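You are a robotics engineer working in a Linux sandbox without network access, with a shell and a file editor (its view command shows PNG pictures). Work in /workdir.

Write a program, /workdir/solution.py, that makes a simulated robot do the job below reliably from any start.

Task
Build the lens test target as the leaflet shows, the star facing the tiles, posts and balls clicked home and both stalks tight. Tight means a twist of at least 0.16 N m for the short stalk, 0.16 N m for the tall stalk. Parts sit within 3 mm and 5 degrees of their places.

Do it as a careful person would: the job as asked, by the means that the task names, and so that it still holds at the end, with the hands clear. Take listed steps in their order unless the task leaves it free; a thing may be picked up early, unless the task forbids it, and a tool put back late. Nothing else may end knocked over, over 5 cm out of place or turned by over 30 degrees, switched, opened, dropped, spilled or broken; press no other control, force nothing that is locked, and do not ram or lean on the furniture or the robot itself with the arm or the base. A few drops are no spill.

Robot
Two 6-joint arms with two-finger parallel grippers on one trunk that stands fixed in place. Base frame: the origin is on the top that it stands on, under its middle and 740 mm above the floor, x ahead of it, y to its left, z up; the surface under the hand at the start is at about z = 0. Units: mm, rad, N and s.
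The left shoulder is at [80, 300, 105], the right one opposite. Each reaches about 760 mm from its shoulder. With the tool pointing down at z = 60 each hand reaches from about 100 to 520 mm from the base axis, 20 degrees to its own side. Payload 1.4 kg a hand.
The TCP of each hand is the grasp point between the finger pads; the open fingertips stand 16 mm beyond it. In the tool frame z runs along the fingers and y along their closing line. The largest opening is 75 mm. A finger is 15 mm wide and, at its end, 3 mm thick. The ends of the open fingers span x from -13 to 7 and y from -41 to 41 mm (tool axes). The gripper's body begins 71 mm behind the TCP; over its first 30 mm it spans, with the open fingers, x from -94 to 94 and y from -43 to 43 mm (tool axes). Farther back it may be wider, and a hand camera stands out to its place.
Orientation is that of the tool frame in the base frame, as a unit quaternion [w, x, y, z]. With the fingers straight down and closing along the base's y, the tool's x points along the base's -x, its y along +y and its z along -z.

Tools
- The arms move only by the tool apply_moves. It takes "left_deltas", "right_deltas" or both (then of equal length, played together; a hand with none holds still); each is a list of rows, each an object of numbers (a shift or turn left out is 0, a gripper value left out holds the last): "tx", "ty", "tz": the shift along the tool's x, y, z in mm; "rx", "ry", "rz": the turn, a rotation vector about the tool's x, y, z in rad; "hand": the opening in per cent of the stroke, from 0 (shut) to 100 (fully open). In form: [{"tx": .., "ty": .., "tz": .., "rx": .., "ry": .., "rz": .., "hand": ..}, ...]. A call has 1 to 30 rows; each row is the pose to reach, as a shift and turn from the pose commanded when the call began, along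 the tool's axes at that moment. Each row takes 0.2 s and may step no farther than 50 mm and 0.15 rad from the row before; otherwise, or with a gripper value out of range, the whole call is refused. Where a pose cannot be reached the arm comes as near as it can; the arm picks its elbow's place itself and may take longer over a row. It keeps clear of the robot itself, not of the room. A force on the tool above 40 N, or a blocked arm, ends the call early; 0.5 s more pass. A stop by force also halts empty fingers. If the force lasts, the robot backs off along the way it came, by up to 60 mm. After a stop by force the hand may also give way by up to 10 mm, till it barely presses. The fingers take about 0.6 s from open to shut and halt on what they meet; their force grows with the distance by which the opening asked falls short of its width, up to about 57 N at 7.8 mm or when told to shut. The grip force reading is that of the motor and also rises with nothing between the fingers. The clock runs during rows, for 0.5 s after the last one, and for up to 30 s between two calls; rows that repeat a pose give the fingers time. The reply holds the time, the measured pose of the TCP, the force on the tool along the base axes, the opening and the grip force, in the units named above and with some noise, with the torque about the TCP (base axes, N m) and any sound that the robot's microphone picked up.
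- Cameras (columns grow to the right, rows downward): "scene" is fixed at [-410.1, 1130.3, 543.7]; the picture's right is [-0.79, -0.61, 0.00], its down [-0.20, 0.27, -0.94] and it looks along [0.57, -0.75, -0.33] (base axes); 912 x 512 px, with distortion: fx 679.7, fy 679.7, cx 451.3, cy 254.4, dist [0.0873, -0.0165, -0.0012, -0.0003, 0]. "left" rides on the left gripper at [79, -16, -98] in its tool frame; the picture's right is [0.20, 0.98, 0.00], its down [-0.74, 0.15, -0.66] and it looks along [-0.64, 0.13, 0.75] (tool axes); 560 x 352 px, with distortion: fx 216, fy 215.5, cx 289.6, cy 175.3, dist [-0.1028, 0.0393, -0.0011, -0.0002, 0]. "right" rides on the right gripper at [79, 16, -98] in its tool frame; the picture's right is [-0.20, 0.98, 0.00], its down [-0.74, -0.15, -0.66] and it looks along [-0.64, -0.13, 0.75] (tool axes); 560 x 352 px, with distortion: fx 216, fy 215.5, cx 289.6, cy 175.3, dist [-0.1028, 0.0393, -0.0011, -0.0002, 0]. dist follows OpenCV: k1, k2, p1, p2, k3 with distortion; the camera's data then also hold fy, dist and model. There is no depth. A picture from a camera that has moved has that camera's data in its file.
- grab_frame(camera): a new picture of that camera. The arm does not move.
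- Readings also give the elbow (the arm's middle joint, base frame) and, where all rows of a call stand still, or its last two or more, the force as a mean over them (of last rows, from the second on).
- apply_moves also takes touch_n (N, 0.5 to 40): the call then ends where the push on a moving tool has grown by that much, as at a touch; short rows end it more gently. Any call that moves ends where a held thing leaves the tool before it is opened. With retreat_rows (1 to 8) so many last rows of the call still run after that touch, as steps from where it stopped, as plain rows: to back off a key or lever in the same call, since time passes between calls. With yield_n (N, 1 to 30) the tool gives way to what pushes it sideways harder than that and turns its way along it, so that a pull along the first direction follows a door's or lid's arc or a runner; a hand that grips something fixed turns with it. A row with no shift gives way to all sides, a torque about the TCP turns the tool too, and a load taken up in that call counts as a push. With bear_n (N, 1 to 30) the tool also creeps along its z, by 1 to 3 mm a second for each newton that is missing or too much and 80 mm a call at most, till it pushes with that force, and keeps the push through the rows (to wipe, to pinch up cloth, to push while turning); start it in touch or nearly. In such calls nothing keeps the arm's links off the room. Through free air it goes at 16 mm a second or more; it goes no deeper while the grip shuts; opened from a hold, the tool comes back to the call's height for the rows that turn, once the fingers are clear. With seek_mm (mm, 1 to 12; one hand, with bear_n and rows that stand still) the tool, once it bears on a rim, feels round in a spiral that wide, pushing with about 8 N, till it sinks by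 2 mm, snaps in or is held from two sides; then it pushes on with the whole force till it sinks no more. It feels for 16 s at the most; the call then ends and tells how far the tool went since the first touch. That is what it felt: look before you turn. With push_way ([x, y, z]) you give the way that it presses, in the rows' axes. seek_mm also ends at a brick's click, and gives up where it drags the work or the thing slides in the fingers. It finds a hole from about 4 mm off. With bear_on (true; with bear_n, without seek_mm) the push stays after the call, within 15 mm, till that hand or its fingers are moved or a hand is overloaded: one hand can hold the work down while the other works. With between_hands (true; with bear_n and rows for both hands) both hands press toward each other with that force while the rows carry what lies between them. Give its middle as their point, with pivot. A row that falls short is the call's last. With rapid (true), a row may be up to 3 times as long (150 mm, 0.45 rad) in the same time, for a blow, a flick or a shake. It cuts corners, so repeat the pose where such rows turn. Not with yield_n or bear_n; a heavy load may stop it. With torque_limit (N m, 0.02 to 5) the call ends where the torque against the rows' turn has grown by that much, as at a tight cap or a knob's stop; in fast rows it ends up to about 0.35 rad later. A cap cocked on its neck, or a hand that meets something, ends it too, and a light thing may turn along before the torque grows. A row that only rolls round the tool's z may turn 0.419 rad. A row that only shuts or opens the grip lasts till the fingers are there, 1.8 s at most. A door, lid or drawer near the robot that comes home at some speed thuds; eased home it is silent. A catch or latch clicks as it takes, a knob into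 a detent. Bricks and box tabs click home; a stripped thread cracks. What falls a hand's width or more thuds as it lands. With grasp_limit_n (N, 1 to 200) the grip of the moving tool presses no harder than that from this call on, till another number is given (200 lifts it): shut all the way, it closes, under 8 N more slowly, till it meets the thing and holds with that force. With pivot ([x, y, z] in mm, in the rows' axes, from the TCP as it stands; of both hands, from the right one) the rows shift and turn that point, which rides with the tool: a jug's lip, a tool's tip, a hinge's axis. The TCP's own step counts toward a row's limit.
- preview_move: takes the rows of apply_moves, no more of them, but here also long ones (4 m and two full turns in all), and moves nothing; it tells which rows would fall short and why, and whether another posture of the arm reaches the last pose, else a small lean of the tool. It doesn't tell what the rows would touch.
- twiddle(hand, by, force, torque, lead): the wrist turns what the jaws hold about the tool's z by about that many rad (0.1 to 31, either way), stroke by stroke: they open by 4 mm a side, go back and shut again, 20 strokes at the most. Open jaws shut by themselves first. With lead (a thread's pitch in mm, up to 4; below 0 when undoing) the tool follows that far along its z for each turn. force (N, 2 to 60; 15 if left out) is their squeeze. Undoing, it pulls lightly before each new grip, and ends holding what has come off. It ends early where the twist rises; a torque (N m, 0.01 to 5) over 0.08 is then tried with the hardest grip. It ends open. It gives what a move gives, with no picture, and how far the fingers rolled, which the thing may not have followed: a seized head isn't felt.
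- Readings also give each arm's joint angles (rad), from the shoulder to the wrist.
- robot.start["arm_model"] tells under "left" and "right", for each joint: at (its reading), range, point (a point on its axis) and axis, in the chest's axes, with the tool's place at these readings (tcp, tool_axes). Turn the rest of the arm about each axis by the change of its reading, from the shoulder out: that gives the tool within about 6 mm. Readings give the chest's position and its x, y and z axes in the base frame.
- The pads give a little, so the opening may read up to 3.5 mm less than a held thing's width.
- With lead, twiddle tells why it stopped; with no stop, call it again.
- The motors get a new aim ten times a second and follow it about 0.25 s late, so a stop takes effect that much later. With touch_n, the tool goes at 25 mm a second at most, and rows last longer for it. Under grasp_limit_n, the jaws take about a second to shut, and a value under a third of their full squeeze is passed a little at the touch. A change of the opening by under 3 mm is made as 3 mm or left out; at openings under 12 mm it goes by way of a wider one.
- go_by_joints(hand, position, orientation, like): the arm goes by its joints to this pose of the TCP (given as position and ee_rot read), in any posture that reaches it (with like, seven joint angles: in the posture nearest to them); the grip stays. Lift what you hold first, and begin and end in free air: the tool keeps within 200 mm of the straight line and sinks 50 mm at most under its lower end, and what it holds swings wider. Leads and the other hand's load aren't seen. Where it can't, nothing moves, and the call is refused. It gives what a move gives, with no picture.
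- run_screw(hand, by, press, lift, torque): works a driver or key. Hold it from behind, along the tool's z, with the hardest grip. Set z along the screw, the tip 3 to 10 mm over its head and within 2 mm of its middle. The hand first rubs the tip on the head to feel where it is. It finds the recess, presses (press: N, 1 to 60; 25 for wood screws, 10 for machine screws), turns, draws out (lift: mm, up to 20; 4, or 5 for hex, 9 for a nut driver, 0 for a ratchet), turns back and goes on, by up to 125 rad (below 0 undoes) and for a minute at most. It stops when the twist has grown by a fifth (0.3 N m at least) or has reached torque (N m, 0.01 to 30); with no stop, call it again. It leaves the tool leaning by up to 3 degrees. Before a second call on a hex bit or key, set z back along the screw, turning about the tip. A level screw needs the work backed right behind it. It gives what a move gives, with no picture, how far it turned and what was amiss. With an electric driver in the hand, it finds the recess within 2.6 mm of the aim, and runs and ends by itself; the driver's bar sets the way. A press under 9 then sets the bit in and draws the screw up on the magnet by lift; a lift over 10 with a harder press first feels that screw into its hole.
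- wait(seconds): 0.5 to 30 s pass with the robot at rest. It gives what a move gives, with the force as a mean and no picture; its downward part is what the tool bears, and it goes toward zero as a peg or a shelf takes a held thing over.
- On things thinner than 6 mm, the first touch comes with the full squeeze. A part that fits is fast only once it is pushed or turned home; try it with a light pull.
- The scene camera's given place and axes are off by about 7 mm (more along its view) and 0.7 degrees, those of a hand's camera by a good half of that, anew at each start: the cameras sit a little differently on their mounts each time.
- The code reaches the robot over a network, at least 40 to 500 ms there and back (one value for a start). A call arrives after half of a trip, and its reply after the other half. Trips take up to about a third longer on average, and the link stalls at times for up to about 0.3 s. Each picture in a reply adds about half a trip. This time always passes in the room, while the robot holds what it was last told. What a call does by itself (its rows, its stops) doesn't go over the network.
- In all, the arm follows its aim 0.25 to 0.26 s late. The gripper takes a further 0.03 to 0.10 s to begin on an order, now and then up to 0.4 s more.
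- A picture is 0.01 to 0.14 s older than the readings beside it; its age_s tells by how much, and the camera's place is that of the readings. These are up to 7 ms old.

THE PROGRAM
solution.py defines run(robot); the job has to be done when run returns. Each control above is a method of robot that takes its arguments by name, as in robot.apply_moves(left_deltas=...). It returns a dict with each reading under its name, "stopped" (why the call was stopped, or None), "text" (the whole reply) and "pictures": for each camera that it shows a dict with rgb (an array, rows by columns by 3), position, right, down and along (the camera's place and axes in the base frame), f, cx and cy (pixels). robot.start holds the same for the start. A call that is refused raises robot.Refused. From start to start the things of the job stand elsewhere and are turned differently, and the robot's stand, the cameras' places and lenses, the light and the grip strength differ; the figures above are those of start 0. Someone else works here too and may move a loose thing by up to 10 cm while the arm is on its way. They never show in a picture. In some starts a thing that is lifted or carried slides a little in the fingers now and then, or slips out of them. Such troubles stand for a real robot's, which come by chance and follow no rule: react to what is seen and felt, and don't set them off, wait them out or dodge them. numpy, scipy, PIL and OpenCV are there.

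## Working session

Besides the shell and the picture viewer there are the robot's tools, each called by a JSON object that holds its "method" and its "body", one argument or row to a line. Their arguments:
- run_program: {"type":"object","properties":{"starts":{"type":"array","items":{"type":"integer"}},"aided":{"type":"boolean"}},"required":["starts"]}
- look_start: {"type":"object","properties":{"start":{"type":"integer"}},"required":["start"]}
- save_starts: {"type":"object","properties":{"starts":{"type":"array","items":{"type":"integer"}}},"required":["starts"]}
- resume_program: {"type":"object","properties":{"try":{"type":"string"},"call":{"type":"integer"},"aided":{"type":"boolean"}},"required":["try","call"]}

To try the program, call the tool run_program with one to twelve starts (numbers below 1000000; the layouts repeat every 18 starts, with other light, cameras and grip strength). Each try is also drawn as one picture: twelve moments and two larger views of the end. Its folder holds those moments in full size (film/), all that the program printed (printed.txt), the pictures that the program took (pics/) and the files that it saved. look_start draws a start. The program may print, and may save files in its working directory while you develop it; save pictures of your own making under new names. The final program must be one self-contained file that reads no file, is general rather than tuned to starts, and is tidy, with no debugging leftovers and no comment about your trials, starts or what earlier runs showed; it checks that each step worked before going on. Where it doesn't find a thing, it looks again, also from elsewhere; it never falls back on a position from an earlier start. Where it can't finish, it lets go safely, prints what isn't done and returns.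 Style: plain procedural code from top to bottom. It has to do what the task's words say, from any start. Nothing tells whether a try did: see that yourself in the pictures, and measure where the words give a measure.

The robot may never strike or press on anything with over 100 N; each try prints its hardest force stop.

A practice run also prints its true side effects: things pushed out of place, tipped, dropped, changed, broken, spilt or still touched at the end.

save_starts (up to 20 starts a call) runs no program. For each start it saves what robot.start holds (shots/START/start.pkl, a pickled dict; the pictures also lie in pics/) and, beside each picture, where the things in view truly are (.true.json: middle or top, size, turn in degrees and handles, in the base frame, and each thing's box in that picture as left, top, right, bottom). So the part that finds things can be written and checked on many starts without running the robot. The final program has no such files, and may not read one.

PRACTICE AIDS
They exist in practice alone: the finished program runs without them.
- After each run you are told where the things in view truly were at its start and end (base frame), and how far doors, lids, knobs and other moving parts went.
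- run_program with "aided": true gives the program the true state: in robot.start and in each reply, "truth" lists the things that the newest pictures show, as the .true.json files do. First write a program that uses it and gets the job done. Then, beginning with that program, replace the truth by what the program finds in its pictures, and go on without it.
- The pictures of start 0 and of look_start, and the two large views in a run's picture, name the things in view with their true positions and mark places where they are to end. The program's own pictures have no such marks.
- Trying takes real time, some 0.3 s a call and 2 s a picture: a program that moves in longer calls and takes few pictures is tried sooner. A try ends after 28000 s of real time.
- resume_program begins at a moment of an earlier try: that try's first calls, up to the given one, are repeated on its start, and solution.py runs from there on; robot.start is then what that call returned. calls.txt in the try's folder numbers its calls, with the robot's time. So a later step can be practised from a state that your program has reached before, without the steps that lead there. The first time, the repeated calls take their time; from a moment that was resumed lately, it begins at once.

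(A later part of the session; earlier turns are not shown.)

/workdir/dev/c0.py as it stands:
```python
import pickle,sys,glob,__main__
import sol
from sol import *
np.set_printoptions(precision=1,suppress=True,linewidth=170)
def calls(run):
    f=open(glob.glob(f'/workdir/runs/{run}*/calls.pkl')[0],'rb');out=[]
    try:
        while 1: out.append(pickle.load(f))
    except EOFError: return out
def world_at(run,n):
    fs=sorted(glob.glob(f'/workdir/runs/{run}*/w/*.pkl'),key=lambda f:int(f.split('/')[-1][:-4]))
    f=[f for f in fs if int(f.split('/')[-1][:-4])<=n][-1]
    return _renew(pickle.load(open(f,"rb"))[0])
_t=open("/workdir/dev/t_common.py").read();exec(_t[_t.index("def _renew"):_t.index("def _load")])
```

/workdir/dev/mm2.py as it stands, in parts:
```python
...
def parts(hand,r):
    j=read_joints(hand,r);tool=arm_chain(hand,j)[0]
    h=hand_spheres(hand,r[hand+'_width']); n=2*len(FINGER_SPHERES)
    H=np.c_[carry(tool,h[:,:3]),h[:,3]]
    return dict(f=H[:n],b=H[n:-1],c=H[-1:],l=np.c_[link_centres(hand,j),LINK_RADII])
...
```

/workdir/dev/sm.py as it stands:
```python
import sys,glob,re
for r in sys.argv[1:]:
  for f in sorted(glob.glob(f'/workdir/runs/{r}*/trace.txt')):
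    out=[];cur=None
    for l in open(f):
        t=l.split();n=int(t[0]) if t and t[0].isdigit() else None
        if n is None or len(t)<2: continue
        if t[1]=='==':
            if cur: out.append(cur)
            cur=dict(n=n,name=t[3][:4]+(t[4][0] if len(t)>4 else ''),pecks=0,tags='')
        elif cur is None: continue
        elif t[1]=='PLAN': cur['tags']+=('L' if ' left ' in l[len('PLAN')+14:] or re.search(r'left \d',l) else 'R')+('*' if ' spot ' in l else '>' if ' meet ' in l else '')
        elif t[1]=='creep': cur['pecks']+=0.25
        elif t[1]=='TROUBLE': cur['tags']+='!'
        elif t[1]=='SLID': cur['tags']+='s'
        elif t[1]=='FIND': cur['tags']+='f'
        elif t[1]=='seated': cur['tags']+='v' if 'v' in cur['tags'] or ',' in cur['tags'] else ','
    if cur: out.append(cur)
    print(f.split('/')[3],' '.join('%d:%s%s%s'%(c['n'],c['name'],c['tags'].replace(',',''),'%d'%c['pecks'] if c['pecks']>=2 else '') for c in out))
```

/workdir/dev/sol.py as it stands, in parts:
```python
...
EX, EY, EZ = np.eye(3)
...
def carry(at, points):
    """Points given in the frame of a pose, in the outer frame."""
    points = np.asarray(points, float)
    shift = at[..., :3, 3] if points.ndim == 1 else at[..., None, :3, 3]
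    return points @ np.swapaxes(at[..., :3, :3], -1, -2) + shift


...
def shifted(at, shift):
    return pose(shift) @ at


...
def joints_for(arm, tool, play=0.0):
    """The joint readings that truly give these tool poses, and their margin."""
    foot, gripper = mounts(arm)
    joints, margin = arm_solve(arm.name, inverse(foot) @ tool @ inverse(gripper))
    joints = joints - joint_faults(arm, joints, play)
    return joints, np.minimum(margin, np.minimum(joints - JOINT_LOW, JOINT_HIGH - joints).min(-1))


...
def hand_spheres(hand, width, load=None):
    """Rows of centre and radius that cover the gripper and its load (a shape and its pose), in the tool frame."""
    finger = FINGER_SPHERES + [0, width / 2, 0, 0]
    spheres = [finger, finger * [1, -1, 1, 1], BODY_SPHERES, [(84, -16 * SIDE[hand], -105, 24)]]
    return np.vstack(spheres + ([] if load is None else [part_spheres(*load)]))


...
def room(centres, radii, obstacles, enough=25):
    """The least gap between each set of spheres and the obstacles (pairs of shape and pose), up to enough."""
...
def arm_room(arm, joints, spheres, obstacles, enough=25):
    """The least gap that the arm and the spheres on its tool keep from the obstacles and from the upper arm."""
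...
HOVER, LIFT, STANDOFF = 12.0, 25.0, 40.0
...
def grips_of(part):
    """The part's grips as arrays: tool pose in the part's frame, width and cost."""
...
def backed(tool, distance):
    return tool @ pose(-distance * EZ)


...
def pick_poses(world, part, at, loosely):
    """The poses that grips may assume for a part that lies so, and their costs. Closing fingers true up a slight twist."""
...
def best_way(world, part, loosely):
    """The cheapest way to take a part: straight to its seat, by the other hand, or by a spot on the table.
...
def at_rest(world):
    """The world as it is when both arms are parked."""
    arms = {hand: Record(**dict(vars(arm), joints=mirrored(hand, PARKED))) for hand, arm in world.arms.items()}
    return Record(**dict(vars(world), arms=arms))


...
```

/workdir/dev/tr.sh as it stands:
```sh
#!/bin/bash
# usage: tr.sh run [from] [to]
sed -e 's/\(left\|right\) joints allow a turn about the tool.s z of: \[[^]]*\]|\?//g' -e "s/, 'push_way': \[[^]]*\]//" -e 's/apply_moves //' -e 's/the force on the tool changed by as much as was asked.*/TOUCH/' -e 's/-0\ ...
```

```bash
cd /workdir/dev; export OMP_NUM_THREADS=1; ls ../runs/038_start60/w | sort -n | tail -5; grep -n "found\|again" ../runs/038_start60/trace.txt | cut -c1-120 | tail -22; cat > q2.py <<'E'
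from c0 import *
w=world_at('038_start60',9999)
for p in w.parts: print(p.name,p.placed,None if p.at is None else (p.at[:3,3],p.at[:3,2].round(2)*100))
E
python3 q2.py
```

```text
337.pkl
448.pkl
478.pkl
506.pkl
509.pkl
15:51 found short stalk 0.61 [310.9 -207.8 22.0]
16:51 found tall stalk 0.42 [336.4 -242.1 4.9]
17:51 found mirror ball 0.41 [137.3 -183.1 10.3]
18:51 found grey ball 0.64 [212.9 -349.9 18.0]
19:83 again black tile 0.59 [-0.2 -2.1 -2.9 0.3 -0.4 0.2]
20:83 again grey tile 0.55 [0.0 -0.9 0.2 0.8 0.4 -0.1]
21:83 again white tile 0.57 [-0.7 -0.7 0.2 0.7 0.2 -89.4]
22:83 again yellow tile 0.62 [0.4 -0.8 -0.1 -0.6 -0.8 0.3]
23:83 again purple tile 0.71 [-1.0 -0.2 -0.8 -0.3 -0.9 0.7]
24:83 again teal tile 0.77 [0.3 0.7 -1.7 1.1 -0.8 0.1]
25:83 again blue tile 0.75 [0.7 0.0 -3.7 -0.5 -2.5 0.1]
26:83 again green tile 0.67 [-1.4 0.3 -1.2 -0.9 -1.2 89.2]
27:83 again red tile 0.71 [-0.1 -1.0 -1.5 -1.1 -1.5 0.2]
28:83 again rail 0.74 [-0.5 -0.1 0.1 -0.4 0.8 -0.1]
29:83 again ramp 0.49 [-2.3 1.2 -2.7 1.0 1.0 -0.0]
30:83 again short stalk 0.47 [-1.1 0.3 -1.1 -0.3 0.3 -0.2]
31:83 again tall stalk 0.43 [-0.1 -0.7 -1.2 0.2 0.1 -0.0]
32:83 again mirror ball 0.42 [0.3 -0.1 -2.6 0.7 -1.8 -0.0]
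33:83 again grey ball 0.66 [-0.3 1.6 -2.9 -0.6 -1.5 -0.3]
34:83 found right post 0.16 [410.6 -231.8 8.2]
35:83 found left post 0.15 [409.5 -167.5 7.7]
36:83 found star chart 0.42 [475.4 -237.3 8.2]
black tile True (array([387.8, -13.7,  21. ]), array([  0.,   0., 100.]))
grey tile True (array([387.5,  32.3,  21. ]), array([  0.,   0., 100.]))
white tile True (array([387.2,  78.3,  21. ]), array([  0.,   0., 100.]))
yellow tile True (array([341.8, -14. ,  21. ]), array([  0.,   0., 100.]))
purple tile True (array([341.5,  32. ,  21. ]), array([  0.,   0., 100.]))
teal tile True (array([341.2,  78. ,  21. ]), array([  0.,   0., 100.]))
blue tile True (array([295.8, -14.3,  21. ]), array([  0.,   0., 100.]))
green tile True (array([295.5,  31.7,  21. ]), array([  0.,   0., 100.]))
red tile True (array([295.2,  77.7,  21. ]), array([  0.,   0., 100.]))
right post True (array([450.1, -52.3,  28. ]), array([  0.,   0., 100.]))
left post True (array([448.9, 117.7,  28. ]), array([  0.,   0., 100.]))
star chart True (array([449.5,  32.7,  42. ]), array([  0.,   0., 100.]))
rail True (array([449.5,  32.7, 146. ]), array([  0.,   0., 100.]))
ramp True (array([335.3, -82.1,  21. ]), array([  0.,   0., 100.]))
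short stalk False (array([ 309.7, -207.6,   22.8]), array([ 71.,  67., -20.]))
tall stalk False (array([ 336.3, -243. ,    8. ]), array([  0.,  -0., 100.]))
mirror ball False (array([ 137.2, -183.4,   13. ]), array([91., 35., 22.]))
grey ball False (array([ 212.5, -348.3,   21. ]), array([61., 76., 22.]))
```

View /workdir/runs/038_start60/film.png

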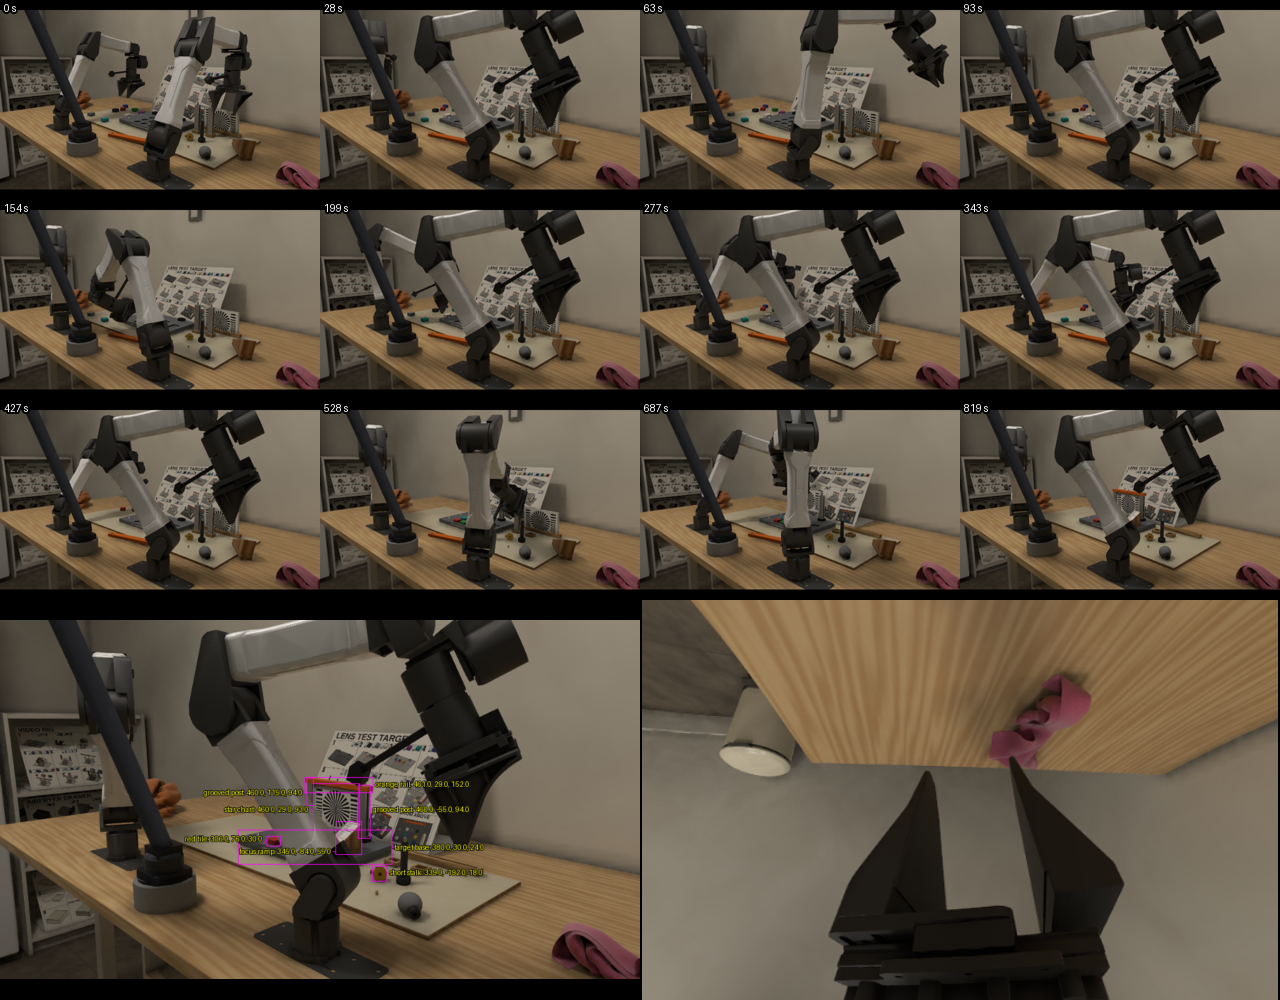

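```bash
cd /workdir/dev; export OMP_NUM_THREADS=1; grep -h "PLAN short stalk" ../runs/0*start{6,24,42}/trace.txt | cut -c1-120; cat > q2.py <<'E'
from c0 import *
import time
w=world_at('038_start60',9999);p=w.parts[14];c=at_rest(w)
g=grips_of(p);poses,_=pick_poses(w,p,p.at,False);tools=(poses[:,None]@g.at).reshape(-1,4,4)
for arm in c.arms.values():
  for sp in (16,8):
    st=np.stack([tools, backed(tools, 15), backed(tools, STANDOFF), shifted(tools, LIFT * EZ)], 1)
    j,m=joints_for(arm,st);m=m.min(1);out=[]
    for i in np.flatnonzero(m>0.04):
        s=hand_spheres(arm.name,g.width[i]+sp)
        low=room(carry(st[i:i+1,0],s[:,:3]),s[:,3]+7*(s[:,3]>10),w.floors,4)[0]
        if low<0.3: continue
        gs=[(arm_room(arm,j[i],s,[(q.form,q.at)],30).min(),q.name) for q in w.parts if q is not p]
        out.append((min(gs),i,low))
    for o in sorted(out)[::-1][:4]: print(arm.name,sp,o,g.at[o[1],:3,3],(tools[o[1],:3,2]*100).round())
for l in (False,True,True): t=time.time();print(best_way(c,p,l).cost,time.time()-t)
w.parts[15].at=None;print(best_way(at_rest(w),p,False).cost)
E
python3 q2.py
```

```text
440 PLAN short stalk right 10.55 meet [-8.7 9.3 4.0] [0.8 -0.3 0.6]
488 PLAN short stalk right 9.77 meet [-7.5 4.4 2.2] [0.7 -0.2 0.6]
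right 16 ((np.float64(10.993218357835868), 'tall stalk'), np.int64(188), np.float64(3.128538153708444)) [-10.5   0.   31. ] [ 11.  10. -99.]
right 16 ((np.float64(5.073568785656086), 'tall stalk'), np.int64(44), np.float64(1.0426213794278851)) [-7.2  0.  25.3] [ 11.  10. -99.]
right 16 ((np.float64(5.066182637863829), 'ramp'), np.int64(90), np.float64(4.0)) [-11.2   0.   26. ] [  -2.   -2. -100.]
right 16 ((np.float64(4.583680160835517), 'tall stalk'), np.int64(92), np.float64(4.0)) [-10.5   0.   24.1] [ 11.  10. -99.]
right 8 ((np.float64(10.993218357835868), 'tall stalk'), np.int64(188), np.float64(3.128538153708444)) [-10.5   0.   31. ] [ 11.  10. -99.]
right 8 ((np.float64(5.073568785656086), 'tall stalk'), np.int64(44), np.float64(1.0426213794278851)) [-7.2  0.  25.3] [ 11.  10. -99.]
right 8 ((np.float64(5.066182637863829), 'ramp'), np.int64(90), np.float64(4.0)) [-11.2   0.   26. ] [  -2.   -2. -100.]
right 8 ((np.float64(4.583680160835517), 'tall stalk'), np.int64(92), np.float64(4.0)) [-10.5   0.   24.1] [ 11.  10. -99.]
inf 11.220129013061523
inf 13.436331033706665
inf 10.781091213226318
6.493332371867936grep: ../runs/0*start6/trace.txt: No such file or directory
```

```bash
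cd /workdir/dev; python3 sm.py 038 2>&1 | cut -c1-220; W=150 ./tr.sh 038_start61 700 900 | grep "PLAN\|TROUBLE\|spot\|FIND\|found\|travel\|reach" | cut -c1-190
```

```text
038_start60 83:blactL 102:greytLv 131:whittL 150:yelltL* 164:yelltLs 183:purptL 202:tealtL 222:bluetL 242:greetL 263:redtL 283:righpR 309:leftpR 337:starcR>8 448:railL 478:rampR 506:shors! 506:shors! 506:shors! 506:shors
038_start61 86:blactL 106:greytL 125:whittL 144:yelltL 163:purptL 183:tealtL 202:bluetL 222:greetL 242:redtL 261:righpR 286:leftpL 314:starcR 349:railL 376:rampR 404:shorsR> 507:tallsR> 641:mirrbR! 645:mirrbfR*! 659:mirr
038_start62 83:blactL 104:greytL 124:whittL 144:yelltL*s 160:yelltL 180:purptL 199:tealtL 218:bluetL 238:greetL 258:redtL 278:righpRs 306:leftpR 334:starcR>6 423:railR 451:rampR 478:shorsL* 495:shorsL2 584:tallsR> 719:mi
038_start63 82:blactL 103:greytL 125:whittL 146:yelltL* 160:yelltL 179:purptL 198:tealtL 217:bluetL! 219:bluetfL 246:greetL 265:redtL 287:righpR 312:leftpRs 340:starcR>5 424:railR> 466:rampR 493:shorsL* 512:shorsL 597:ta
038_start64 82:blactR 104:greytL 127:whittL 146:yelltR 169:purptL 191:tealtL 210:bluetL 230:greetL 250:redtL 270:righpR 296:leftpR 325:starcR> 375:railL> 415:rampR* 431:rampR 458:shorsR*ss 476:shorsL! 480:shorsfL 571:tal
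038_start65 81:blactL 101:greytL 120:whittL 139:yelltL 159:purptL 179:tealtL 199:bluetL* 214:bluetL 234:greetL 256:redtLsv 284:righpR3 325:leftpL3 371:starcR 402:railL 433:rampR 458:shorsR> 553:tallsR*! 556:tallsfL*s 584
038_start66 83:blactL 102:greytLv 131:whittL 151:yelltL 171:purptL 190:tealtL 210:bluetL 229:greetL 249:redtL 270:righpR 298:leftpR 326:starcR>7 434:railL 461:rampR 488:shorsR> 586:tallsR>! 595:tallsfR> 758:mirrbR2 803:g
038_start67 87:blactL 106:greytL 128:whittL 147:yelltL 166:purptL 186:tealtL 205:bluetL 224:greetL 243:redtL 265:righpRs2 300:leftpR 327:starcR>7 423:railR 451:rampR* 469:rampR 496:shorsR>s 604:tallsR* 619:tallsL 760:mir
038_start68 84:blactL 103:greytL 123:whittL 143:yelltL 165:purptL 186:tealtL 206:bluetL 227:greetL 248:redtL 267:righpR 292:leftpRs4 342:starcR>2 402:railL 428:rampR* 444:rampL 473:shorsL* 494:shorsL 583:tallsR> 737:mirr
038_start69 84:blactL 103:greytL 124:whittLs 144:yelltL*! 146:yelltfL* 173:yelltL 193:purptL 212:tealtL 232:bluetLss 252:greetL 272:redtLsv 303:righpR 328:leftpLs 357:starcR>10 479:railL 504:rampR 530:shorsR* 546:shorsL 
038_start70 81:blactL 100:greytL 122:whittL 143:yelltL 165:purptL 186:tealtL 205:bluetL 229:greetL 250:redtR 271:righpR 299:leftpR3 343:starcR>2 397:railR 425:rampR 452:shorsR>2 562:tallsR> 698:mirrbR 736:greybRsvvvvvvvv
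038_start71 85:blactL 105:greytL 124:whittL! 127:whittfL 157:yelltL 176:purptL 197:tealtL 217:bluetL 237:greetL 256:redtL 276:righpR2 312:leftpL 340:starcR>9 457:railL 484:rampR* 500:rampR 526:shorsR> 620:tallsL* 636:tal
709 FIND mirror ball 1 17 [18.5 -146.1 18.2]
709 PLAN mirror ball right 10.17 direct [-3.7 1.1 24.8] [1.0 -0.2 0.2]
711 spot mirror ball 08 0.22 [-0.3 1.1 0.1 -0.2 -0.1 0.6] <v133>
711 TROUBLE mirror ball the mirror ball is not where it was
721 FIND mirror ball 0 4 False
762 FIND mirror ball 1 18 [-0.8 -141.1 19.1]
762 PLAN mirror ball right 1.18 direct [-4.1 0 26.8] [0.9 0 -0.3]
764 spot mirror ball 0.19 0.42 [5.6 -6.6 -0.3 -0.3 0.6 16.7] <v134>
764 TROUBLE mirror ball the mirror ball is not where it was
776 FIND mirror ball 0 4 False
819 FIND mirror ball 1 19 [16.3 -145.3 18.9]
819 PLAN mirror ball right 11.01 direct [-8.6 -1.6 24.2] [1.0 0.2 0.1]
821 spot mirror ball 08 0.21 [3.5 -0.6 -0.9 0.1 0 -0.3] <v135>
821 TROUBLE mirror ball the mirror ball is not where it was
833 FIND mirror ball 0 4 False
872 FIND mirror ball 1 17 False
883 FIND mirror ball 2 4 [13.8 -155.2 15.4]
883 PLAN mirror ball left 2.24 direct [-2.3 -0.9 29.7] [0.8 0.2 -0.6]
885 spot mirror ball 0.25 0.60 [1.8 2.0 -1.2 -0.3 -0.2 2.5] <v136>
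893    > {} F [-0.4 0 -3.0] w 35.20 left hand out of reach, approached as far as the arm can: row 1 (row 1: the arm would meet the other arm; short by
893 TROUBLE mirror ball the left arm was held up (it fell short)
893 travel left 2
```

```bash
cd /workdir/dev; export OMP_NUM_THREADS=1; W=150 ./tr.sh 038_start61 0 710 | grep "mirror" | cut -c1-190;  W=150 ./tr.sh 038_start61 883 940 | grep -v "settle\|creep\|base 0\|miss \|over \|far " | cut -c1-190 | head -30; python3 show.py 038_start61 131 132 133 134 135 136 -z 3 -crop 70 -c 3; sed -n '/^def appraise/,/^$/p' ../src/74_search.py
```

```text
86 again mirror ball 0.22 [-0.6 -0.1 1.6 1.2 0.5 -0.1]
641 == saved mirror ball
641 PLAN mirror ball right 4.10 direct [-8.4 2.9 28.0] [0.9 -0.3 -0.3]
645 spot mirror ball 09 0.21 [1.2 1.9 1.3 -0.1 -0.1 0.2] <v131>
645 TROUBLE mirror ball the mirror ball is not where it was
645 == saved mirror ball
656 FIND mirror ball 0 4 [12.2 -154.3 13.0]
656 PLAN mirror ball right 6.43 spot [-4.0 0.1 25.4] [1.0 0 0]
659 spot mirror ball 0.11 0.33 [1.1 -1.9 -0.3 0.2 0 -0.3] <v132>
659 TROUBLE mirror ball the mirror ball is not where it was
659 == saved mirror ball
670 FIND mirror ball 0 4 False
709 FIND mirror ball 1 17 [18.5 -146.1 18.2]
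709 PLAN mirror ball right 10.17 direct [-3.7 1.1 24.8] [1.0 -0.2 0.2]
883 FIND mirror ball 2 4 [13.8 -155.2 15.4]
883 PLAN mirror ball left 2.24 direct [-2.3 -0.9 29.7] [0.8 0.2 -0.6]
885 spot mirror ball 0.25 0.60 [1.8 2.0 -1.2 -0.3 -0.2 2.5] <v136>
888    > {'touch_n': 12} F [0.0 3.7 -1.0] w 59.60 
892 in hand 0.65 41 [0.1 -0.5 0.5 0.1 0 0] free 0.70 [-0.3 1.1 -2.6 7.2 -1.5 -2.2] <v137>
893 TROUBLE mirror ball the left arm was held up (it fell short)
893 == saved mirror ball
893 travel left 2
897 in hand 0.51 41 [0.0 0 0.1 0 0 0] free 0.62 [-0.9 -0.6 3.7 -6.1 -0.3 -2.6] <v138>
902 == saved mirror ball
902 PLAN mirror ball right 0.43 direct [-3.3 0 28.8] [0.6 0 -0.8]
907 spot mirror ball 0.33 0.84 [-2.5 2.0 0.2 -0.8 0.3 -2.5] <v139>
909    > {'touch_n': 12} F [-1.2 0.2 2.2] w 53.60 
912 in hand 0.77 58 [0.3 -0.4 0 -0.1 0 -0.2] free 0.74 [0.5 -0.8 -0.5 -1.7 -0.9 -0.6] <v140>
916 in hand 0.74 120 [-0.1 0.1 0.1 0.7 -0.7 0] free 0.74 [0.0 0.2 0.1 1.3 -1.1 -0.1] <v143>
916 witness <v144>
923   press 5 [0.7 3.5 9.3] joints off [-0.4 -8.0 9.1 -13.4 -3.4 3.2] trim [13.4 3.4 -3.2] lead 18.62
924   press 10 [-2.7 -4.7 11.3] joints off [-0.5 -8.0 6.4 -9.9 -5.1 5.1] trim [23.3 8.5 -8.3] lead 39.90
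927 in hand 0.72 118 [0.1 0.4 -0.1 0.5 -0.7 0] free 0.73 [0.2 0.3 -0.2 0 -0.7 0.1] <v147>
927 witness <v148>
927 foot [1.6 1.5 1.5 1.6] [0.4 0.5]
931 seated mirror ball 0.67 154 free 0.67 <v151>
931 approach left 0.19 [0 -0.3 -0.9]
931 get clear 1
940   press 4 [-2.9 0.8 12.4] joints off [1.2 -8.8 -2.0 -2.8 5.7 -1.7] trim [2.8 -5.7 1.7] lead 6.41
def appraise(world, part, starts, views, prior=belief((6, 6, 4), (5, 5, 15)), slack=1.2, rounds=3):
    """Fits a part from several first poses, then from the rivals of the best.
    Gives the result whose edges and colours agree best, with that score."""
    screens, best = known_things(world, part), Record(score=0.0, support=0.0)
    for _ in range(rounds):
        before = best.score
        for at in starts:
            near = best_views(world, views, part.form, at, screens, 5)
            result = fit_shape(part.form, at, near, (7, 5, 3, 2), prior, None, screens, slack)
            if result.support > best.score and room(carry(result.at, part.form.centre)[None], np.zeros(1), screens) > 0:
                result.colour = colour_match(part.form, result.at, near, screens)
                result.score = result.support * (0.2 + 0.8 * result.colour) * result.count / (result.count + 20)
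                best = result if result.score > best.score else best
        if best.score < before + 0.03 or best.score > 0.7:
            return best
        starts = rivals(world, part, best.at)
    return best
```

View /tmp/a.png

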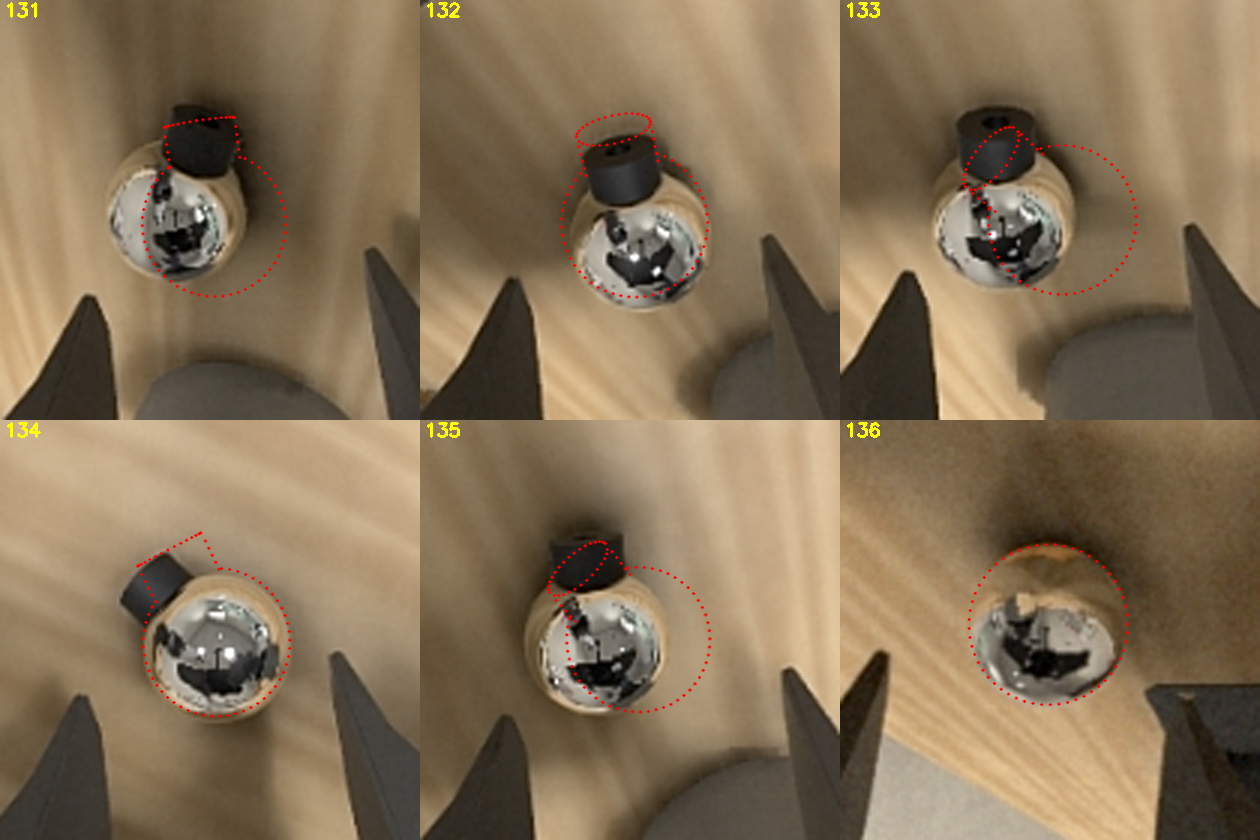

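```bash
cd /workdir/dev; cat ../src/74_search.py | sed -n 1,166p; cat show.py
```

```text
# ---------------------------------------------------------------- finding the parts

CELL = 3.0
LEVELS = (7, 20, 45, 75, 100)


def floor_at(world, points):
    """The height of the table, the mat or the plate under points."""
    def over(form, at):
        local = carry(inverse(at), points)[..., :2]
        return ((local > form.low[:2]) & (local < form.high[:2])).all(-1)

    return np.where(over(BASE, world.base), BASE_TOP, MAT_TOP * over(MAT, world.mat))


def known_things(world, without=None):
    """What may hide a part: pairs of shape and pose."""
    return [(BASE, world.base), (HOLDERS, world.mat), (LEAFLET, world.mat)] + loose_things(world, without)


def likeness(tint, colour):
    """From 0 to 1: how like a colour, and how unlike the bare mat and table, the tints are."""
    def near(name):
        mean, spread = np.array(COLOURS[name], np.float32)
        return np.exp(-((((tint - mean) / spread) ** 2).sum(-1) / 5) ** 2)

    return near(colour) * (1 - np.maximum(near("mat"), near("table")))


def tint_map(world, views, low, high, screens):
    """The median tints that the views show, past the screens, at points on some levels over the floor."""
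    grid = level_grid(CELL, low, high)
    grid[..., 2] = floor_at(world, grid)
    images, levels = [tints(view, world.arms[view.hand].white, screens) for view in views], []
    for height in LEVELS:
        rows = []
        for strip in np.array_split(grid + height * EZ, 4):
            stack = np.sort([tints_at(view, image, strip) for view, image in zip(views, images)], 0)
            count = np.isfinite(stack).sum(0, keepdims=True)
            middle = sum(np.take_along_axis(stack, index, 0)[0] for index in ((count - 1) // 2, count // 2)) / 2
            rows.append(np.where(count[0] > 1, middle, 0))
        levels.append(np.concatenate(rows))
    return Record(points=grid, tints=levels)


def resting(form, rest):
    """The tilted shape with its middle over the origin and its lowest point on z = 0."""
    lowest = min(carry(rest, piece.corners)[:, 2].min() - piece.bevel for piece in form.solids)
    return shifted(rest, -np.r_[carry(rest, form.centre)[:2], lowest])


def candidates(chart, part, count=3):
    """The poses in which the part's sections best match the map, for each way that it can lie."""
    form, found = part.form, []
    colours = sorted({piece.colour for piece in form.solids} - {None})
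    fields = {colour: [likeness(tint, colour) for tint in chart.tints] for colour in colours}
    patch = level_grid(CELL / 2, [-form.radius - 12] * 2, [form.radius + 12] * 2).reshape(-1, 3)
    for rest in (resting(form, rest) for rest in part.rests):
        local = carry(inverse(rest), np.concatenate([patch + height * EZ for height in LEVELS]))
        away, sections = distances(form, local, 20).reshape(len(LEVELS), -1), []
        for colour in colours:
            own = distances(shape([piece for piece in form.solids if piece.colour == colour]), local, 20).reshape(away.shape)
            inside, around = own < 1, (away > 6) & (own < 14)
            values = (inside / (inside.sum() + 1) - 0.6 * around / (around.sum() + 1)) / len(colours)
            sections += [(field, patch[row != 0], row[row != 0]) for field, row in zip(fields[colour], values) if row.any()]
        yaws = np.arange(0, 2 * np.pi, 7 / form.radius) if tilt(rest) > 0.1 or not form.round_z else [0]
        best, best_yaw = np.zeros((2,) + chart.points.shape[:2])
        for yaw in yaws:
            score = sum(swept(*section, yaw, CELL) for section in sections)
            best, best_yaw = np.maximum(score, best), np.where(score > best, yaw, best_yaw)
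        for _ in range(count):
            cell = np.unravel_index(best.argmax(), best.shape)
            found.append((best[cell], pose(chart.points[cell], turn(best_yaw[cell] * EZ)) @ rest))
            best[np.linalg.norm(chart.points - chart.points[cell], axis=-1) < 20] = 0
    top = max(score for score, _ in found)
    return [at for score, at in found if score > max(0.08, 0.5 * top)]


def read_print(view, at, screens):
    """The pose of the chart, slid and turned in its plane, in which its print best matches a view."""
    face, step = at @ FACE, 1.25
    grid = level_grid(step, (-130, -110), (130, 110))
    spots, seen = project(view, carry(face, grid))
    seen &= unscreened(view, carry(face, grid.reshape(-1, 3)), view.screens + screens).reshape(seen.shape)
    light = np.log(read_at(view.rgb, spots).mean(2) + 10)
    field = np.clip(light - cv2.blur(light, (9, 9)), -0.4, 0.4) * seen
    patch = level_grid(step / 2, (-70, -47), (70, 47))
    ink = np.zeros(patch.shape[:2], np.float32)
    cv2.fillPoly(ink, [np.round((corners[:, 1::-1] + (47, 70)) * 32 / step).astype(np.int32) for corners in INK], 1, shift=4)
    values, yaws = (cv2.blur(ink, (18, 18)) - ink).ravel(), np.arange(-36, 37, 1.5) * DEG
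    scores = np.array([swept(field, patch.reshape(-1, 3), values, yaw, step) for yaw in yaws])
    best, row, column = np.unravel_index(scores.argmax(), scores.shape)
    return face @ pose(grid[row, column], turn(yaws[best] * EZ)) @ inverse(FACE)


def fit_print(views, at, screens):
    """Fits the chart, near this pose, in the views that face its print; None if there is no such view."""
    views = [view for view in views if len(seen_edges(view, CHART, at, screens)[0]) > 280]
    starts = [read_print(view, at, screens) for view in views]
    return fits(CHART, starts, views, (4, 3, 2, 2), belief(3, 2), None, screens) if views else None


def glitters(form, at, views, screens):
    """Whether the brightness on a ball departs from smooth shading, as on a mirror; None if too little of it shows."""
    flat = np.vstack([ring(radius, 0, count=3 * radius) for radius in range(2, 15, 2)])
    cap, centre = flat + np.sqrt(19 ** 2 - (flat ** 2).sum(1, keepdims=True)) * EZ, carry(at, BALL_MIDDLE * EZ)
    misses = []
    for view in views:
        points = centre + cap @ swing(EZ, view.at[:3, 3] - centre).T
        spots, seen = project(view, points)
        seen &= unscreened(view, points, view.screens + screens + [(shape(form.solids[1:]), at)], 2)
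        if seen.mean() > 0.5:
            light, terms = np.log(read_at(view.rgb, spots[seen]) + 3).mean(1), np.c_[cap, np.ones(len(cap))][seen]
            misses.append(np.median(np.abs(light - terms @ np.linalg.lstsq(terms, light, rcond=None)[0])))
    return bool(np.median(misses) > 0.065) if misses else None


def colour_match(form, at, views, screens):
    """From 0 to 1: how well the views show the colours of the shape's solids, and show them nowhere round it."""
    matches, spills = [], [0.0]
    painted = [piece for piece in form.solids if piece.colour]
    if painted[0].ball and glitters(form, at, views, screens) is (painted[0].colour != "mirror"):
        return 0.0
    for piece in painted:
        middle = piece.corners.mean(0)
        inner = middle + 6 * np.vstack([np.eye(3), -np.eye(3)]) if piece.ball else middle + 0.6 * (piece.corners - middle)
        others = [(shape([other]), at) for other in painted if other.colour != piece.colour]
        points, values = carry(at, inner), []
        for view in views:
            values.extend(likeness(tints_at(view, view.tint, points[unscreened(view, points, screens + others)]), piece.colour))
        matches.append((np.nansum(values) + 0.5) / (np.isfinite(values).sum() + 1))
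    for view in views:
        points, ways, _, contour = seen_edges(view, form, at, screens)
        points, ways = carry(at, points[contour]), ways[contour] @ at[:3, :3].T
        beyond = points + np.cross(ways, view.at[:3, 3] - points) * 3.5 / view.lens[0]
        tint = tints_at(view, view.tint, beyond[unscreened(view, beyond, screens + [(form, at)], 0)])
        spills.extend(np.max([likeness(tint, piece.colour) for piece in painted], 0))
    return np.mean(matches) * (1 - np.nanmean(spills)) ** 2


def best_views(world, views, form, at, screens, count):
    """The views that show a shape largest."""
    sizes = [len(seen_edges(view, form, at, screens)[0]) / np.linalg.norm(view.at[:3, 3] - carry(at, form.centre)) ** 2
             for view in views]
    chosen = [views[index] for index in np.argsort(sizes)[::-1][:count] if sizes[index] > 0.2 * max(sizes)]
    for view in chosen:
        if not hasattr(view, "tint"):
            view.tint = tints(view, world.arms[view.hand].white)
    return chosen


def rivals(world, part, at):
    """The poses that are easily mistaken for this one."""
    form, middle = part.form, carry(at, part.form.centre)
    if part.kind not in ("tile", "ball"):
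        length = at[:3, np.argmax(form.high - form.low)]
        turned = [at @ spin(EZ, angle * DEG) for angle in (45, 90, 135)] if part.kind == "post" else []
        return turned + [shifted(at, length * slide) for slide in (-15, -7, 7, 15) if abs(length[2]) < 0.7]
    spot = pose([*middle[:2], floor_at(world, middle)])
    yaws = (0, 30, 60, 90, 120, 150) if part.kind == "tile" else range(0, 360, 40)
    return [spot @ spin(EZ, yaw * DEG) @ resting(form, rest) for rest in part.rests
            for yaw in (yaws if tilt(rest) > 0.1 else yaws[:1 if form.round_z else 3])]


# usage: show.py run v1 v2 ... [-z zoom] [-c cols] [-crop]
import sys,pickle,glob,__main__
import sol
from sol import *
from viz import *
forms={p.name:p.form for p in new_parts()};forms['BASE']=BASE
def load(run,k):
    d,tool,items=pickle.load(open(glob.glob(f'/workdir/runs/{run}*/v/{k}.pkl')[0],'rb'))
    v=Record(**d);v.screens=[(fingers(v.hand,v.width),tool)];v.blockers=[]
    return v,[(forms[f] if isinstance(f,str) else f,at) for f,at in items],tool
if __name__=='__main__':
    a=sys.argv[2:];z=1.5;c=2;crop=0;raw=False;ks=[]
    while a:
        x=a.pop(0)
        if x=='-z': z=float(a.pop(0))
        elif x=='-c': c=int(a.pop(0))
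        elif x=='-crop': crop=int(a.pop(0))
        elif x=='-raw': raw=True
        else: ks.append(x)
    ims=[]
    for k in ks:
        run=sys.argv[1]
        if ':' in k: run,k=k.split(':')
        v,items,tool=load(run,k)
        im=overlay(v,[] if raw else items,z=z,around=carry(items[-1][1],items[-1][0].centre) if crop else None,half=crop,screens=items[-1:] if False else ())
        cv2.putText(im,k,(4,16),0,.6,(255,255,0),2);ims.append(im)
    sheet(ims,c)
```

```bash
cd /workdir/dev; cat ../src/40_vision.py; grep -h " spot " ../runs/03[2348]*/trace.txt | grep -v PLAN | awk '{s=$5; if (s ~ /^0[0-9]$/) s=s/100; if (s<0.24) print}' | cut -c1-100 | head -70
```

```text
# ---------------------------------------------------------------- fitting shapes to pictures

def make_view(picture):
    axes = np.array([picture["right"], picture["down"], picture["along"]]).T
    return Record(rgb=np.asarray(picture["rgb"], np.uint8), at=pose(picture["position"], Rotation.from_matrix(axes).as_matrix()),
                  lens=np.array([picture["f"], picture.get("fy", picture["f"]), picture["cx"], picture["cy"]], float),
                  bend=np.asarray(picture.get("dist", np.zeros(5)), float), screens=[])


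def pixels(view, flat):
    """Pixels of points on the camera's plane at distance 1."""
    k1, k2, p1, p2, k3 = view.bend
    x, y = flat[..., 0], flat[..., 1]
    square = x * x + y * y
    gain = 1 + square * (k1 + square * (k2 + square * k3)) + 2 * (p1 * y + p2 * x)
    return np.stack([x * gain + p2 * square, y * gain + p1 * square], -1) * view.lens[:2] + view.lens[2:]


def project(view, points, border=4):
    """Pixels of points, and which of them lie in the picture."""
    local = (points - view.at[:3, 3]) @ view.at[:3, :3]
    flat = np.clip(local[..., :2] / np.maximum(local[..., 2:], 1), -2, 2)
    spots = pixels(view, flat)
    size = np.array(view.rgb.shape[1::-1])
    return spots, (local[..., 2] > 15) & ((spots > border) & (spots < size - 1 - border)).all(-1)


def read_at(image, spots):
    """An image's values at any array of pixels."""
    flat = spots.reshape(-1, 2).astype(np.float32)
    padded = np.resize(flat, (len(flat) // 1024 + 1, 1024, 2)) if len(flat) else np.zeros((1, 1, 2), np.float32)
    values = cv2.remap(image, padded, None, cv2.INTER_LINEAR, borderMode=cv2.BORDER_REPLICATE)
    return values.reshape((-1,) + image.shape[2:])[:len(flat)].reshape(spots.shape[:-1] + image.shape[2:]).astype(np.float32)


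def unscreened(view, points, screens, grow=1.0):
    """Which points the camera sees past the screens (pairs of shape and pose)."""
    seen = np.ones(len(points), bool)
    for form, at in screens if len(points) else ():
        back = inverse(at)
        seen &= ~screened(form, carry(back, view.at[:3, 3]), carry(back, points), grow)
    return seen


def seen_edges(view, form, at, screens=()):
    """The edge points of a shape that a view should show, in the shape's frame."""
    eye = carry(inverse(at), view.at[:3, 3])
    points, ways, shades, contour = outline(form, eye, view.lens[0])
    keep = np.flatnonzero(project(view, carry(at, points))[1])
    if len(form.solids) > 1 and len(keep):
        keep = keep[~screened(form, eye, eye + (points[keep] - eye) * (3 if form.silhouette else 1), -0.25)]
    keep = keep[unscreened(view, carry(at, points[keep]), view.screens + list(screens))]
    return points[keep], ways[keep], shades[keep], contour[keep]


def find_edges(view, points, ways, shades, reach):
    """Searches across each expected edge. Gives the normal of the plane through the camera and the edge found,
    scaled so that it measures pixels, and a weight for how clear that edge is."""
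    rot, focal = view.at[:3, :3], view.lens[0]
    local, ways = (points - view.at[:3, 3]) @ rot, ways @ rot
    flat = local[:, :2] / local[:, 2:]
    along = unit(ways[:, :2] - flat * ways[:, 2:])
    across = np.c_[-along[:, 1], along[:, 0]]
    offsets = np.arange(-reach - 1.5, reach + 1.51, 0.5)
    grid = across[:, None, None] * offsets[:, None, None] + along[:, None, None] * np.array([-1.2, 0, 1.2])[:, None]
    profile = read_at(view.rgb, pixels(view, flat[:, None, None] + grid / focal)).mean(2)
    slope = (profile[:, 4:] + profile[:, 3:-1] - profile[:, 1:-3] - profile[:, :-4]) / 2
    strength = np.where(shades[:, None] != 0, np.maximum(slope.mean(2) * shades[:, None], 0), np.sqrt((slope ** 2).mean(2)))
    middle, offsets = strength[:, 1:-1], offsets[3:-3]
    merit = ((middle >= strength[:, :-2]) & (middle > strength[:, 2:])) * np.sqrt(middle) * np.exp(-(offsets / reach) ** 2 / 1.3)
    best, index = merit.argmax(1), np.arange(len(points))
    before, peak, after = (strength[index, best + k] for k in range(3))
    found = offsets[best] + np.clip(0.25 * (before - after) / np.minimum(before - 2 * peak + after, -1e-6), -0.5, 0.5)
    normals = np.c_[across, -(across * flat).sum(1) - found / focal] * focal / local[:, 2:]
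    return normals @ rot.T, (merit.max(1) > 0) * np.clip((peak - 2.5) / 7, 0, 1)


def belief(shift, angle):
    """The information of a pose known to so many mm and degrees along the outer axes."""
    return np.diag(1 / np.r_[np.ones(3) * shift, np.ones(3) * angle * DEG] ** 2)


def carried_over(lever):
    """Turns a small step of a pose into the step at a point that lies a lever away."""
    return np.block([[np.eye(3), np.cross(lever, np.eye(3))], [np.zeros((3, 3)), np.eye(3)]])


EDGE_NOISE = 0.7


def fit_shape(form, at, views, reaches, prior, anchor=None, screens=(), slack=0.01):
    """Moves a shape until its edges meet those in the views, searching by each of the reaches (pixels) in turn.

    The prior ties its middle to the anchor (its first pose, if none is given); slack is how far each camera may lie off.
    The result holds the pose, the information won, the number of edge points in view and the share that was met."""
    anchor = at if anchor is None else anchor
    offsets = np.zeros((len(views), 3))
    result = Record(at=at, info=np.zeros((6, 6)), count=0, support=0.0)
    for reach in reaches:
        looks = []
        for view, offset in zip(views, offsets):
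            points, ways, shades, _ = seen_edges(view, form, shifted(at, offset), screens)
            if len(points) > 3:
                normals, weights = find_edges(view, carry(at, points) + offset, ways @ at[:3, :3].T, shades, reach)
                looks.append((points, normals, normals @ view.at[:3, 3], weights, offset))
        if not looks:
            return result
        if form.round_z:
            axis = np.r_[0, 0, 0, at[:3, 2]]
            anchor = pose(anchor[:3, 3], swing(at[:3, 2], anchor[:3, 2]) @ at[:3, :3])
        for _ in range(3):
            lever = carried_over(at[:3, :3] @ form.centre)
            tie = lever.T @ prior @ lever + (1e8 * np.outer(axis, axis) if form.round_z else 0)
            pull = lever.T @ prior @ gap(anchor @ pose(form.centre), at @ pose(form.centre))
            info, met, updates = 0, [], []
            for points, normals, levels, weights, offset in looks:
                levers = points @ at[:3, :3].T
                misses = ((levers + at[:3, 3] + offset) * normals).sum(1) - levels
                slopes = np.c_[normals, np.cross(levers, normals)]
                trusted = slopes.T * weights / (1 + (2.5 * misses / reach) ** 2) ** 2 / EDGE_NOISE ** 2
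                own, push = trusted @ slopes, -trusted @ misses
                give = np.linalg.inv(own[:3, :3] + np.eye(3) / slack ** 2)
                free = give @ (push[:3] - offset / slack ** 2)
                info, pull = info + own - own[:, :3] @ give @ own[:3], pull + push - own[:, :3] @ free
                met.extend(weights * np.exp(-(misses / 0.9) ** 2))
                updates.append((offset, free, give @ own[:3]))
            step = np.linalg.solve(info + tie, pull)
            at = nudge(at, step)
            for offset, free, coupling in updates:
                offset += free - coupling @ step
        result = Record(at=at, info=info, count=len(met), support=np.mean(met))
    return result


def fits(form, starts, views, reaches, prior, anchor=None, screens=()):
    """The best supported of the fits from several first poses."""
    results = [fit_shape(form, at, views, reaches, prior, anchor, screens) for at in starts]
    return max(results, key=lambda result: result.support)
275 spot right post 0.15 0.69 [0.5 -1.5 0.1 -0.5 -0.8 -0.2] <v60>
304 spot left post 0.15 0.71 [0.6 0.7 0.0 0.5 -1.0 0.3] <v66>
335 spot star chart 0.12 0.52 [-0.7 0.4 -1.7 0.2 0.7 -0.1] <v72>
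280 spot right post 0.21 0.67 [2.7 -0.7 0.1 0.3 0.4 0.5] <v58>
305 spot left post 0.15 0.69 [-0.7 -0.9 0.2 -0.5 0.6 -0.1] <v64>
344 spot star chart 0.22 0.45 [8.2 -1.2 4.0 -0.4 -2.9 0.9] <v74>
356 spot star chart 0.10 0.28 [-1.3 0.2 -3.5 -0.2 3.7 0.2] <v76>
372 spot star chart 0.15 0.35 [-0.8 -0.5 0.2 -1.6 -1.0 1.5] <v78>
390 spot star chart 0.08 0.24 [2.0 -0.9 0.7 -0.4 1.2 -0.8] <v80>
404 spot star chart 0.07 0.21 [0.7 -0.9 0.1 -0.1 -0.2 -1.0] <v82>
418 spot star chart 0.14 0.27 [1.3 -1.4 0.1 -1.3 -0.2 -0.5] <v84>
432 spot star chart 0.08 0.29 [2.1 -2.0 2.6 -2.0 0.4 -1.1] <v86>
449 spot star chart 0.10 0.23 [-4.3 -2.8 -2.7 -3.6 2.9 -2.5] <v88>
460 spot star chart 0.15 0.45 [-6.1 -2.5 3.8 -4.4 4.4 1.3] <v90>
90 spot black tile 0.02 0.10 [2.1 -3.9 0.1 0.1 -0.0 -2.3] <v1>
288 spot right post 0.18 0.67 [-0.2 0.5 -2.1 0.3 -1.1 -0.1] <v61>
317 spot left post 0.17 0.59 [-0.6 1.9 -0.2 0.1 -0.5 0.3] <v67>
358 spot star chart 0.16 0.47 [4.9 -0.6 3.8 0.9 -2.5 -1.3] <v76>
292 spot right post 0.16 0.76 [0.3 -0.5 0.8 -0.5 -0.8 0.5] <v67>
320 spot left post 0.15 0.72 [-1.0 2.6 -0.3 0.9 -0.0 -0.0] <v73>
349 spot star chart 0.14 0.65 [-3.4 1.5 -0.8 1.6 0.4 -0.7] <v79>
890 spot grey ball 0.23 0.70 [-3.1 -0.6 -0.4 -0.7 -0.7 -4.2] <v226>
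108 spot grey tile 0.00 0.02 [6.5 -1.8 0.4 -0.2 0.1 4.1] <v7>
308 spot right post 0.14 0.65 [-0.2 0.4 -1.3 0.1 -0.8 1.9] <v59>
335 spot left post 0.15 0.65 [-0.8 -2.6 -0.6 -1.3 1.1 -0.1] <v65>
374 spot star chart 0.22 0.61 [-3.0 -0.1 -0.5 0.2 -0.2 0.1] <v75>
386 spot star chart 0.18 0.95 [0.4 0.3 0.5 -0.4 -0.0 0.4] <v78>
813 spot grey ball 0.11 0.77 [0.7 0.3 -0.8 0.0 -0.1 0.2] <v157>
823 spot grey ball 0.12 0.78 [0.1 -0.1 -0.6 -0.0 -0.1 0.0] <v158>
272 spot right post 0.15 0.67 [0.0 1.3 2.2 1.4 0.6 -0.5] <v55>
299 spot left post 0.14 0.67 [1.2 -0.6 1.3 -0.1 -0.3 -1.3] <v61>
337 spot star chart 0.13 0.67 [-0.0 -1.1 -0.8 -0.9 -0.1 -0.5] <v70>
272 spot right post 0.14 0.67 [0.6 0.6 -1.0 -0.4 -0.9 -0.1] <v55>
347 spot star chart 0.18 0.75 [-1.0 1.9 -0.4 0.8 -0.5 1.1] <v74>
264 spot right post 0.13 0.64 [0.8 -3.9 0.7 -1.6 0.2 -0.1] <v55>
329 spot star chart 0.19 0.84 [-0.2 1.0 -0.4 0.3 -0.1 0.5] <v70>
501 spot short stalk 0.06 0.19 [2.2 0.2 -1.0 -0.2 -0.6 1.2] <v141>
260 spot right post 0.14 0.68 [0.7 0.1 -1.8 0.1 -0.5 0.2] <v55>
315 spot star chart 0.21 0.79 [9.3 0.1 -1.7 0.5 -2.1 -1.7] <v67>
81 spot black tile 0.14 0.30 [0.2 0.5 0.3 -0.1 0.1 -2.7] <v1>
92 spot black tile 0.17 0.35 [2.6 -3.6 1.0 -0.1 -0.5 -1.2] <v2>
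294 spot right post 0.13 0.37 [4.2 3.8 1.4 2.0 0.7 0.2] <v57>
327 spot left post 0.20 0.81 [-0.3 -4.7 0.7 -2.3 1.1 -0.8] <v67>
368 spot star chart 0.22 0.95 [0.6 -1.3 -2.0 -0.5 -0.0 -0.7] <v76>
497 spot short stalk 0.17 0.62 [-0.2 -1.6 0.2 0.1 0.4 0.0] <v122>
509 spot short stalk 0.16 0.71 [0.1 0.5 0.1 -0.2 -0.0 0.0] <v123>
521 spot short stalk 0.19 0.77 [1.7 0.1 0.2 0.3 0.4 -0.0] <v124>
752 spot mirror ball 0.22 0.76 [0.0 1.1 -0.4 0.1 -0.1 0.5] <v149>
275 spot right post 0.14 0.55 [0.6 1.7 -0.8 1.0 -0.7 0.4] <v60>
302 spot left post 0.14 0.57 [-1.8 -2.3 1.6 -1.3 -0.3 -0.1] <v66>
341 spot star chart 0.15 0.80 [-0.5 -0.0 -2.5 -0.8 -0.3 0.8] <v75>
795 spot mirror ball 0.04 0.20 [0.1 3.6 -0.0 0.3 -0.0 -1.4] <v163>
804 spot mirror ball 0.15 0.32 [-0.1 1.5 -0.1 -0.0 -0.0 0.0] <v164>
256 spot red tile 0.00 0.00 0.00 <v54>
288 spot right post 0.16 0.69 [-0.0 -1.7 1.2 -0.7 -0.6 0.1] <v61>
315 spot left post 0.16 0.79 [0.9 -0.2 0.0 -1.3 -0.5 0.6] <v67>
344 spot star chart 0.12 0.58 [-2.5 0.0 -0.5 -0.1 -2.2 1.0] <v73>
722 spot grey ball 0.12 0.79 [-0.9 -1.2 -0.1 -0.5 -0.0 -0.3] <v151>
739 spot grey ball 0.12 0.79 [-0.8 -2.0 -0.5 -0.7 0.0 -0.3] <v152>
752 spot grey ball 0.15 0.28 [1.5 -1.9 0.1 0.0 -0.1 -1.1] <v153>
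104 spot grey tile 0.01 0.05 [5.0 -2.5 0.0 0.1 -0.0 5.5] <v7>
281 spot right post 0.12 0.57 [0.9 -0.5 0.5 0.2 -0.2 0.8] <v56>
311 spot left post 0.14 0.60 [-1.1 -2.9 0.8 -0.8 -0.9 1.0] <v62>
353 spot star chart 0.16 0.83 [-0.5 -0.5 1.0 -0.4 -0.1 0.3] <v71>
722 spot grey ball 0.15 0.48 [0.6 -0.2 -0.1 0.0 0.0 0.0] <v149>
810 spot grey ball 0.16 0.51 [-0.7 -0.1 -0.7 0.4 -0.0 1.6] <v152>
215 spot blue tile 0.01 0.03 [0.4 -3.3 0.0 -0.0 -0.0 1.7] <v40>
286 spot right post 0.16 0.73 [-0.7 2.8 -0.6 1.0 -0.7 0.4] <v59>
351 spot star chart 0.19 0.87 [0.0 -0.8 -1.1 -0.8 0.3 0.4] <v74>
730 spot mirror ball 0.20 0.74 [-0.7 1.0 -0.7 -0.4 0.0 -1.6] <v150>
```

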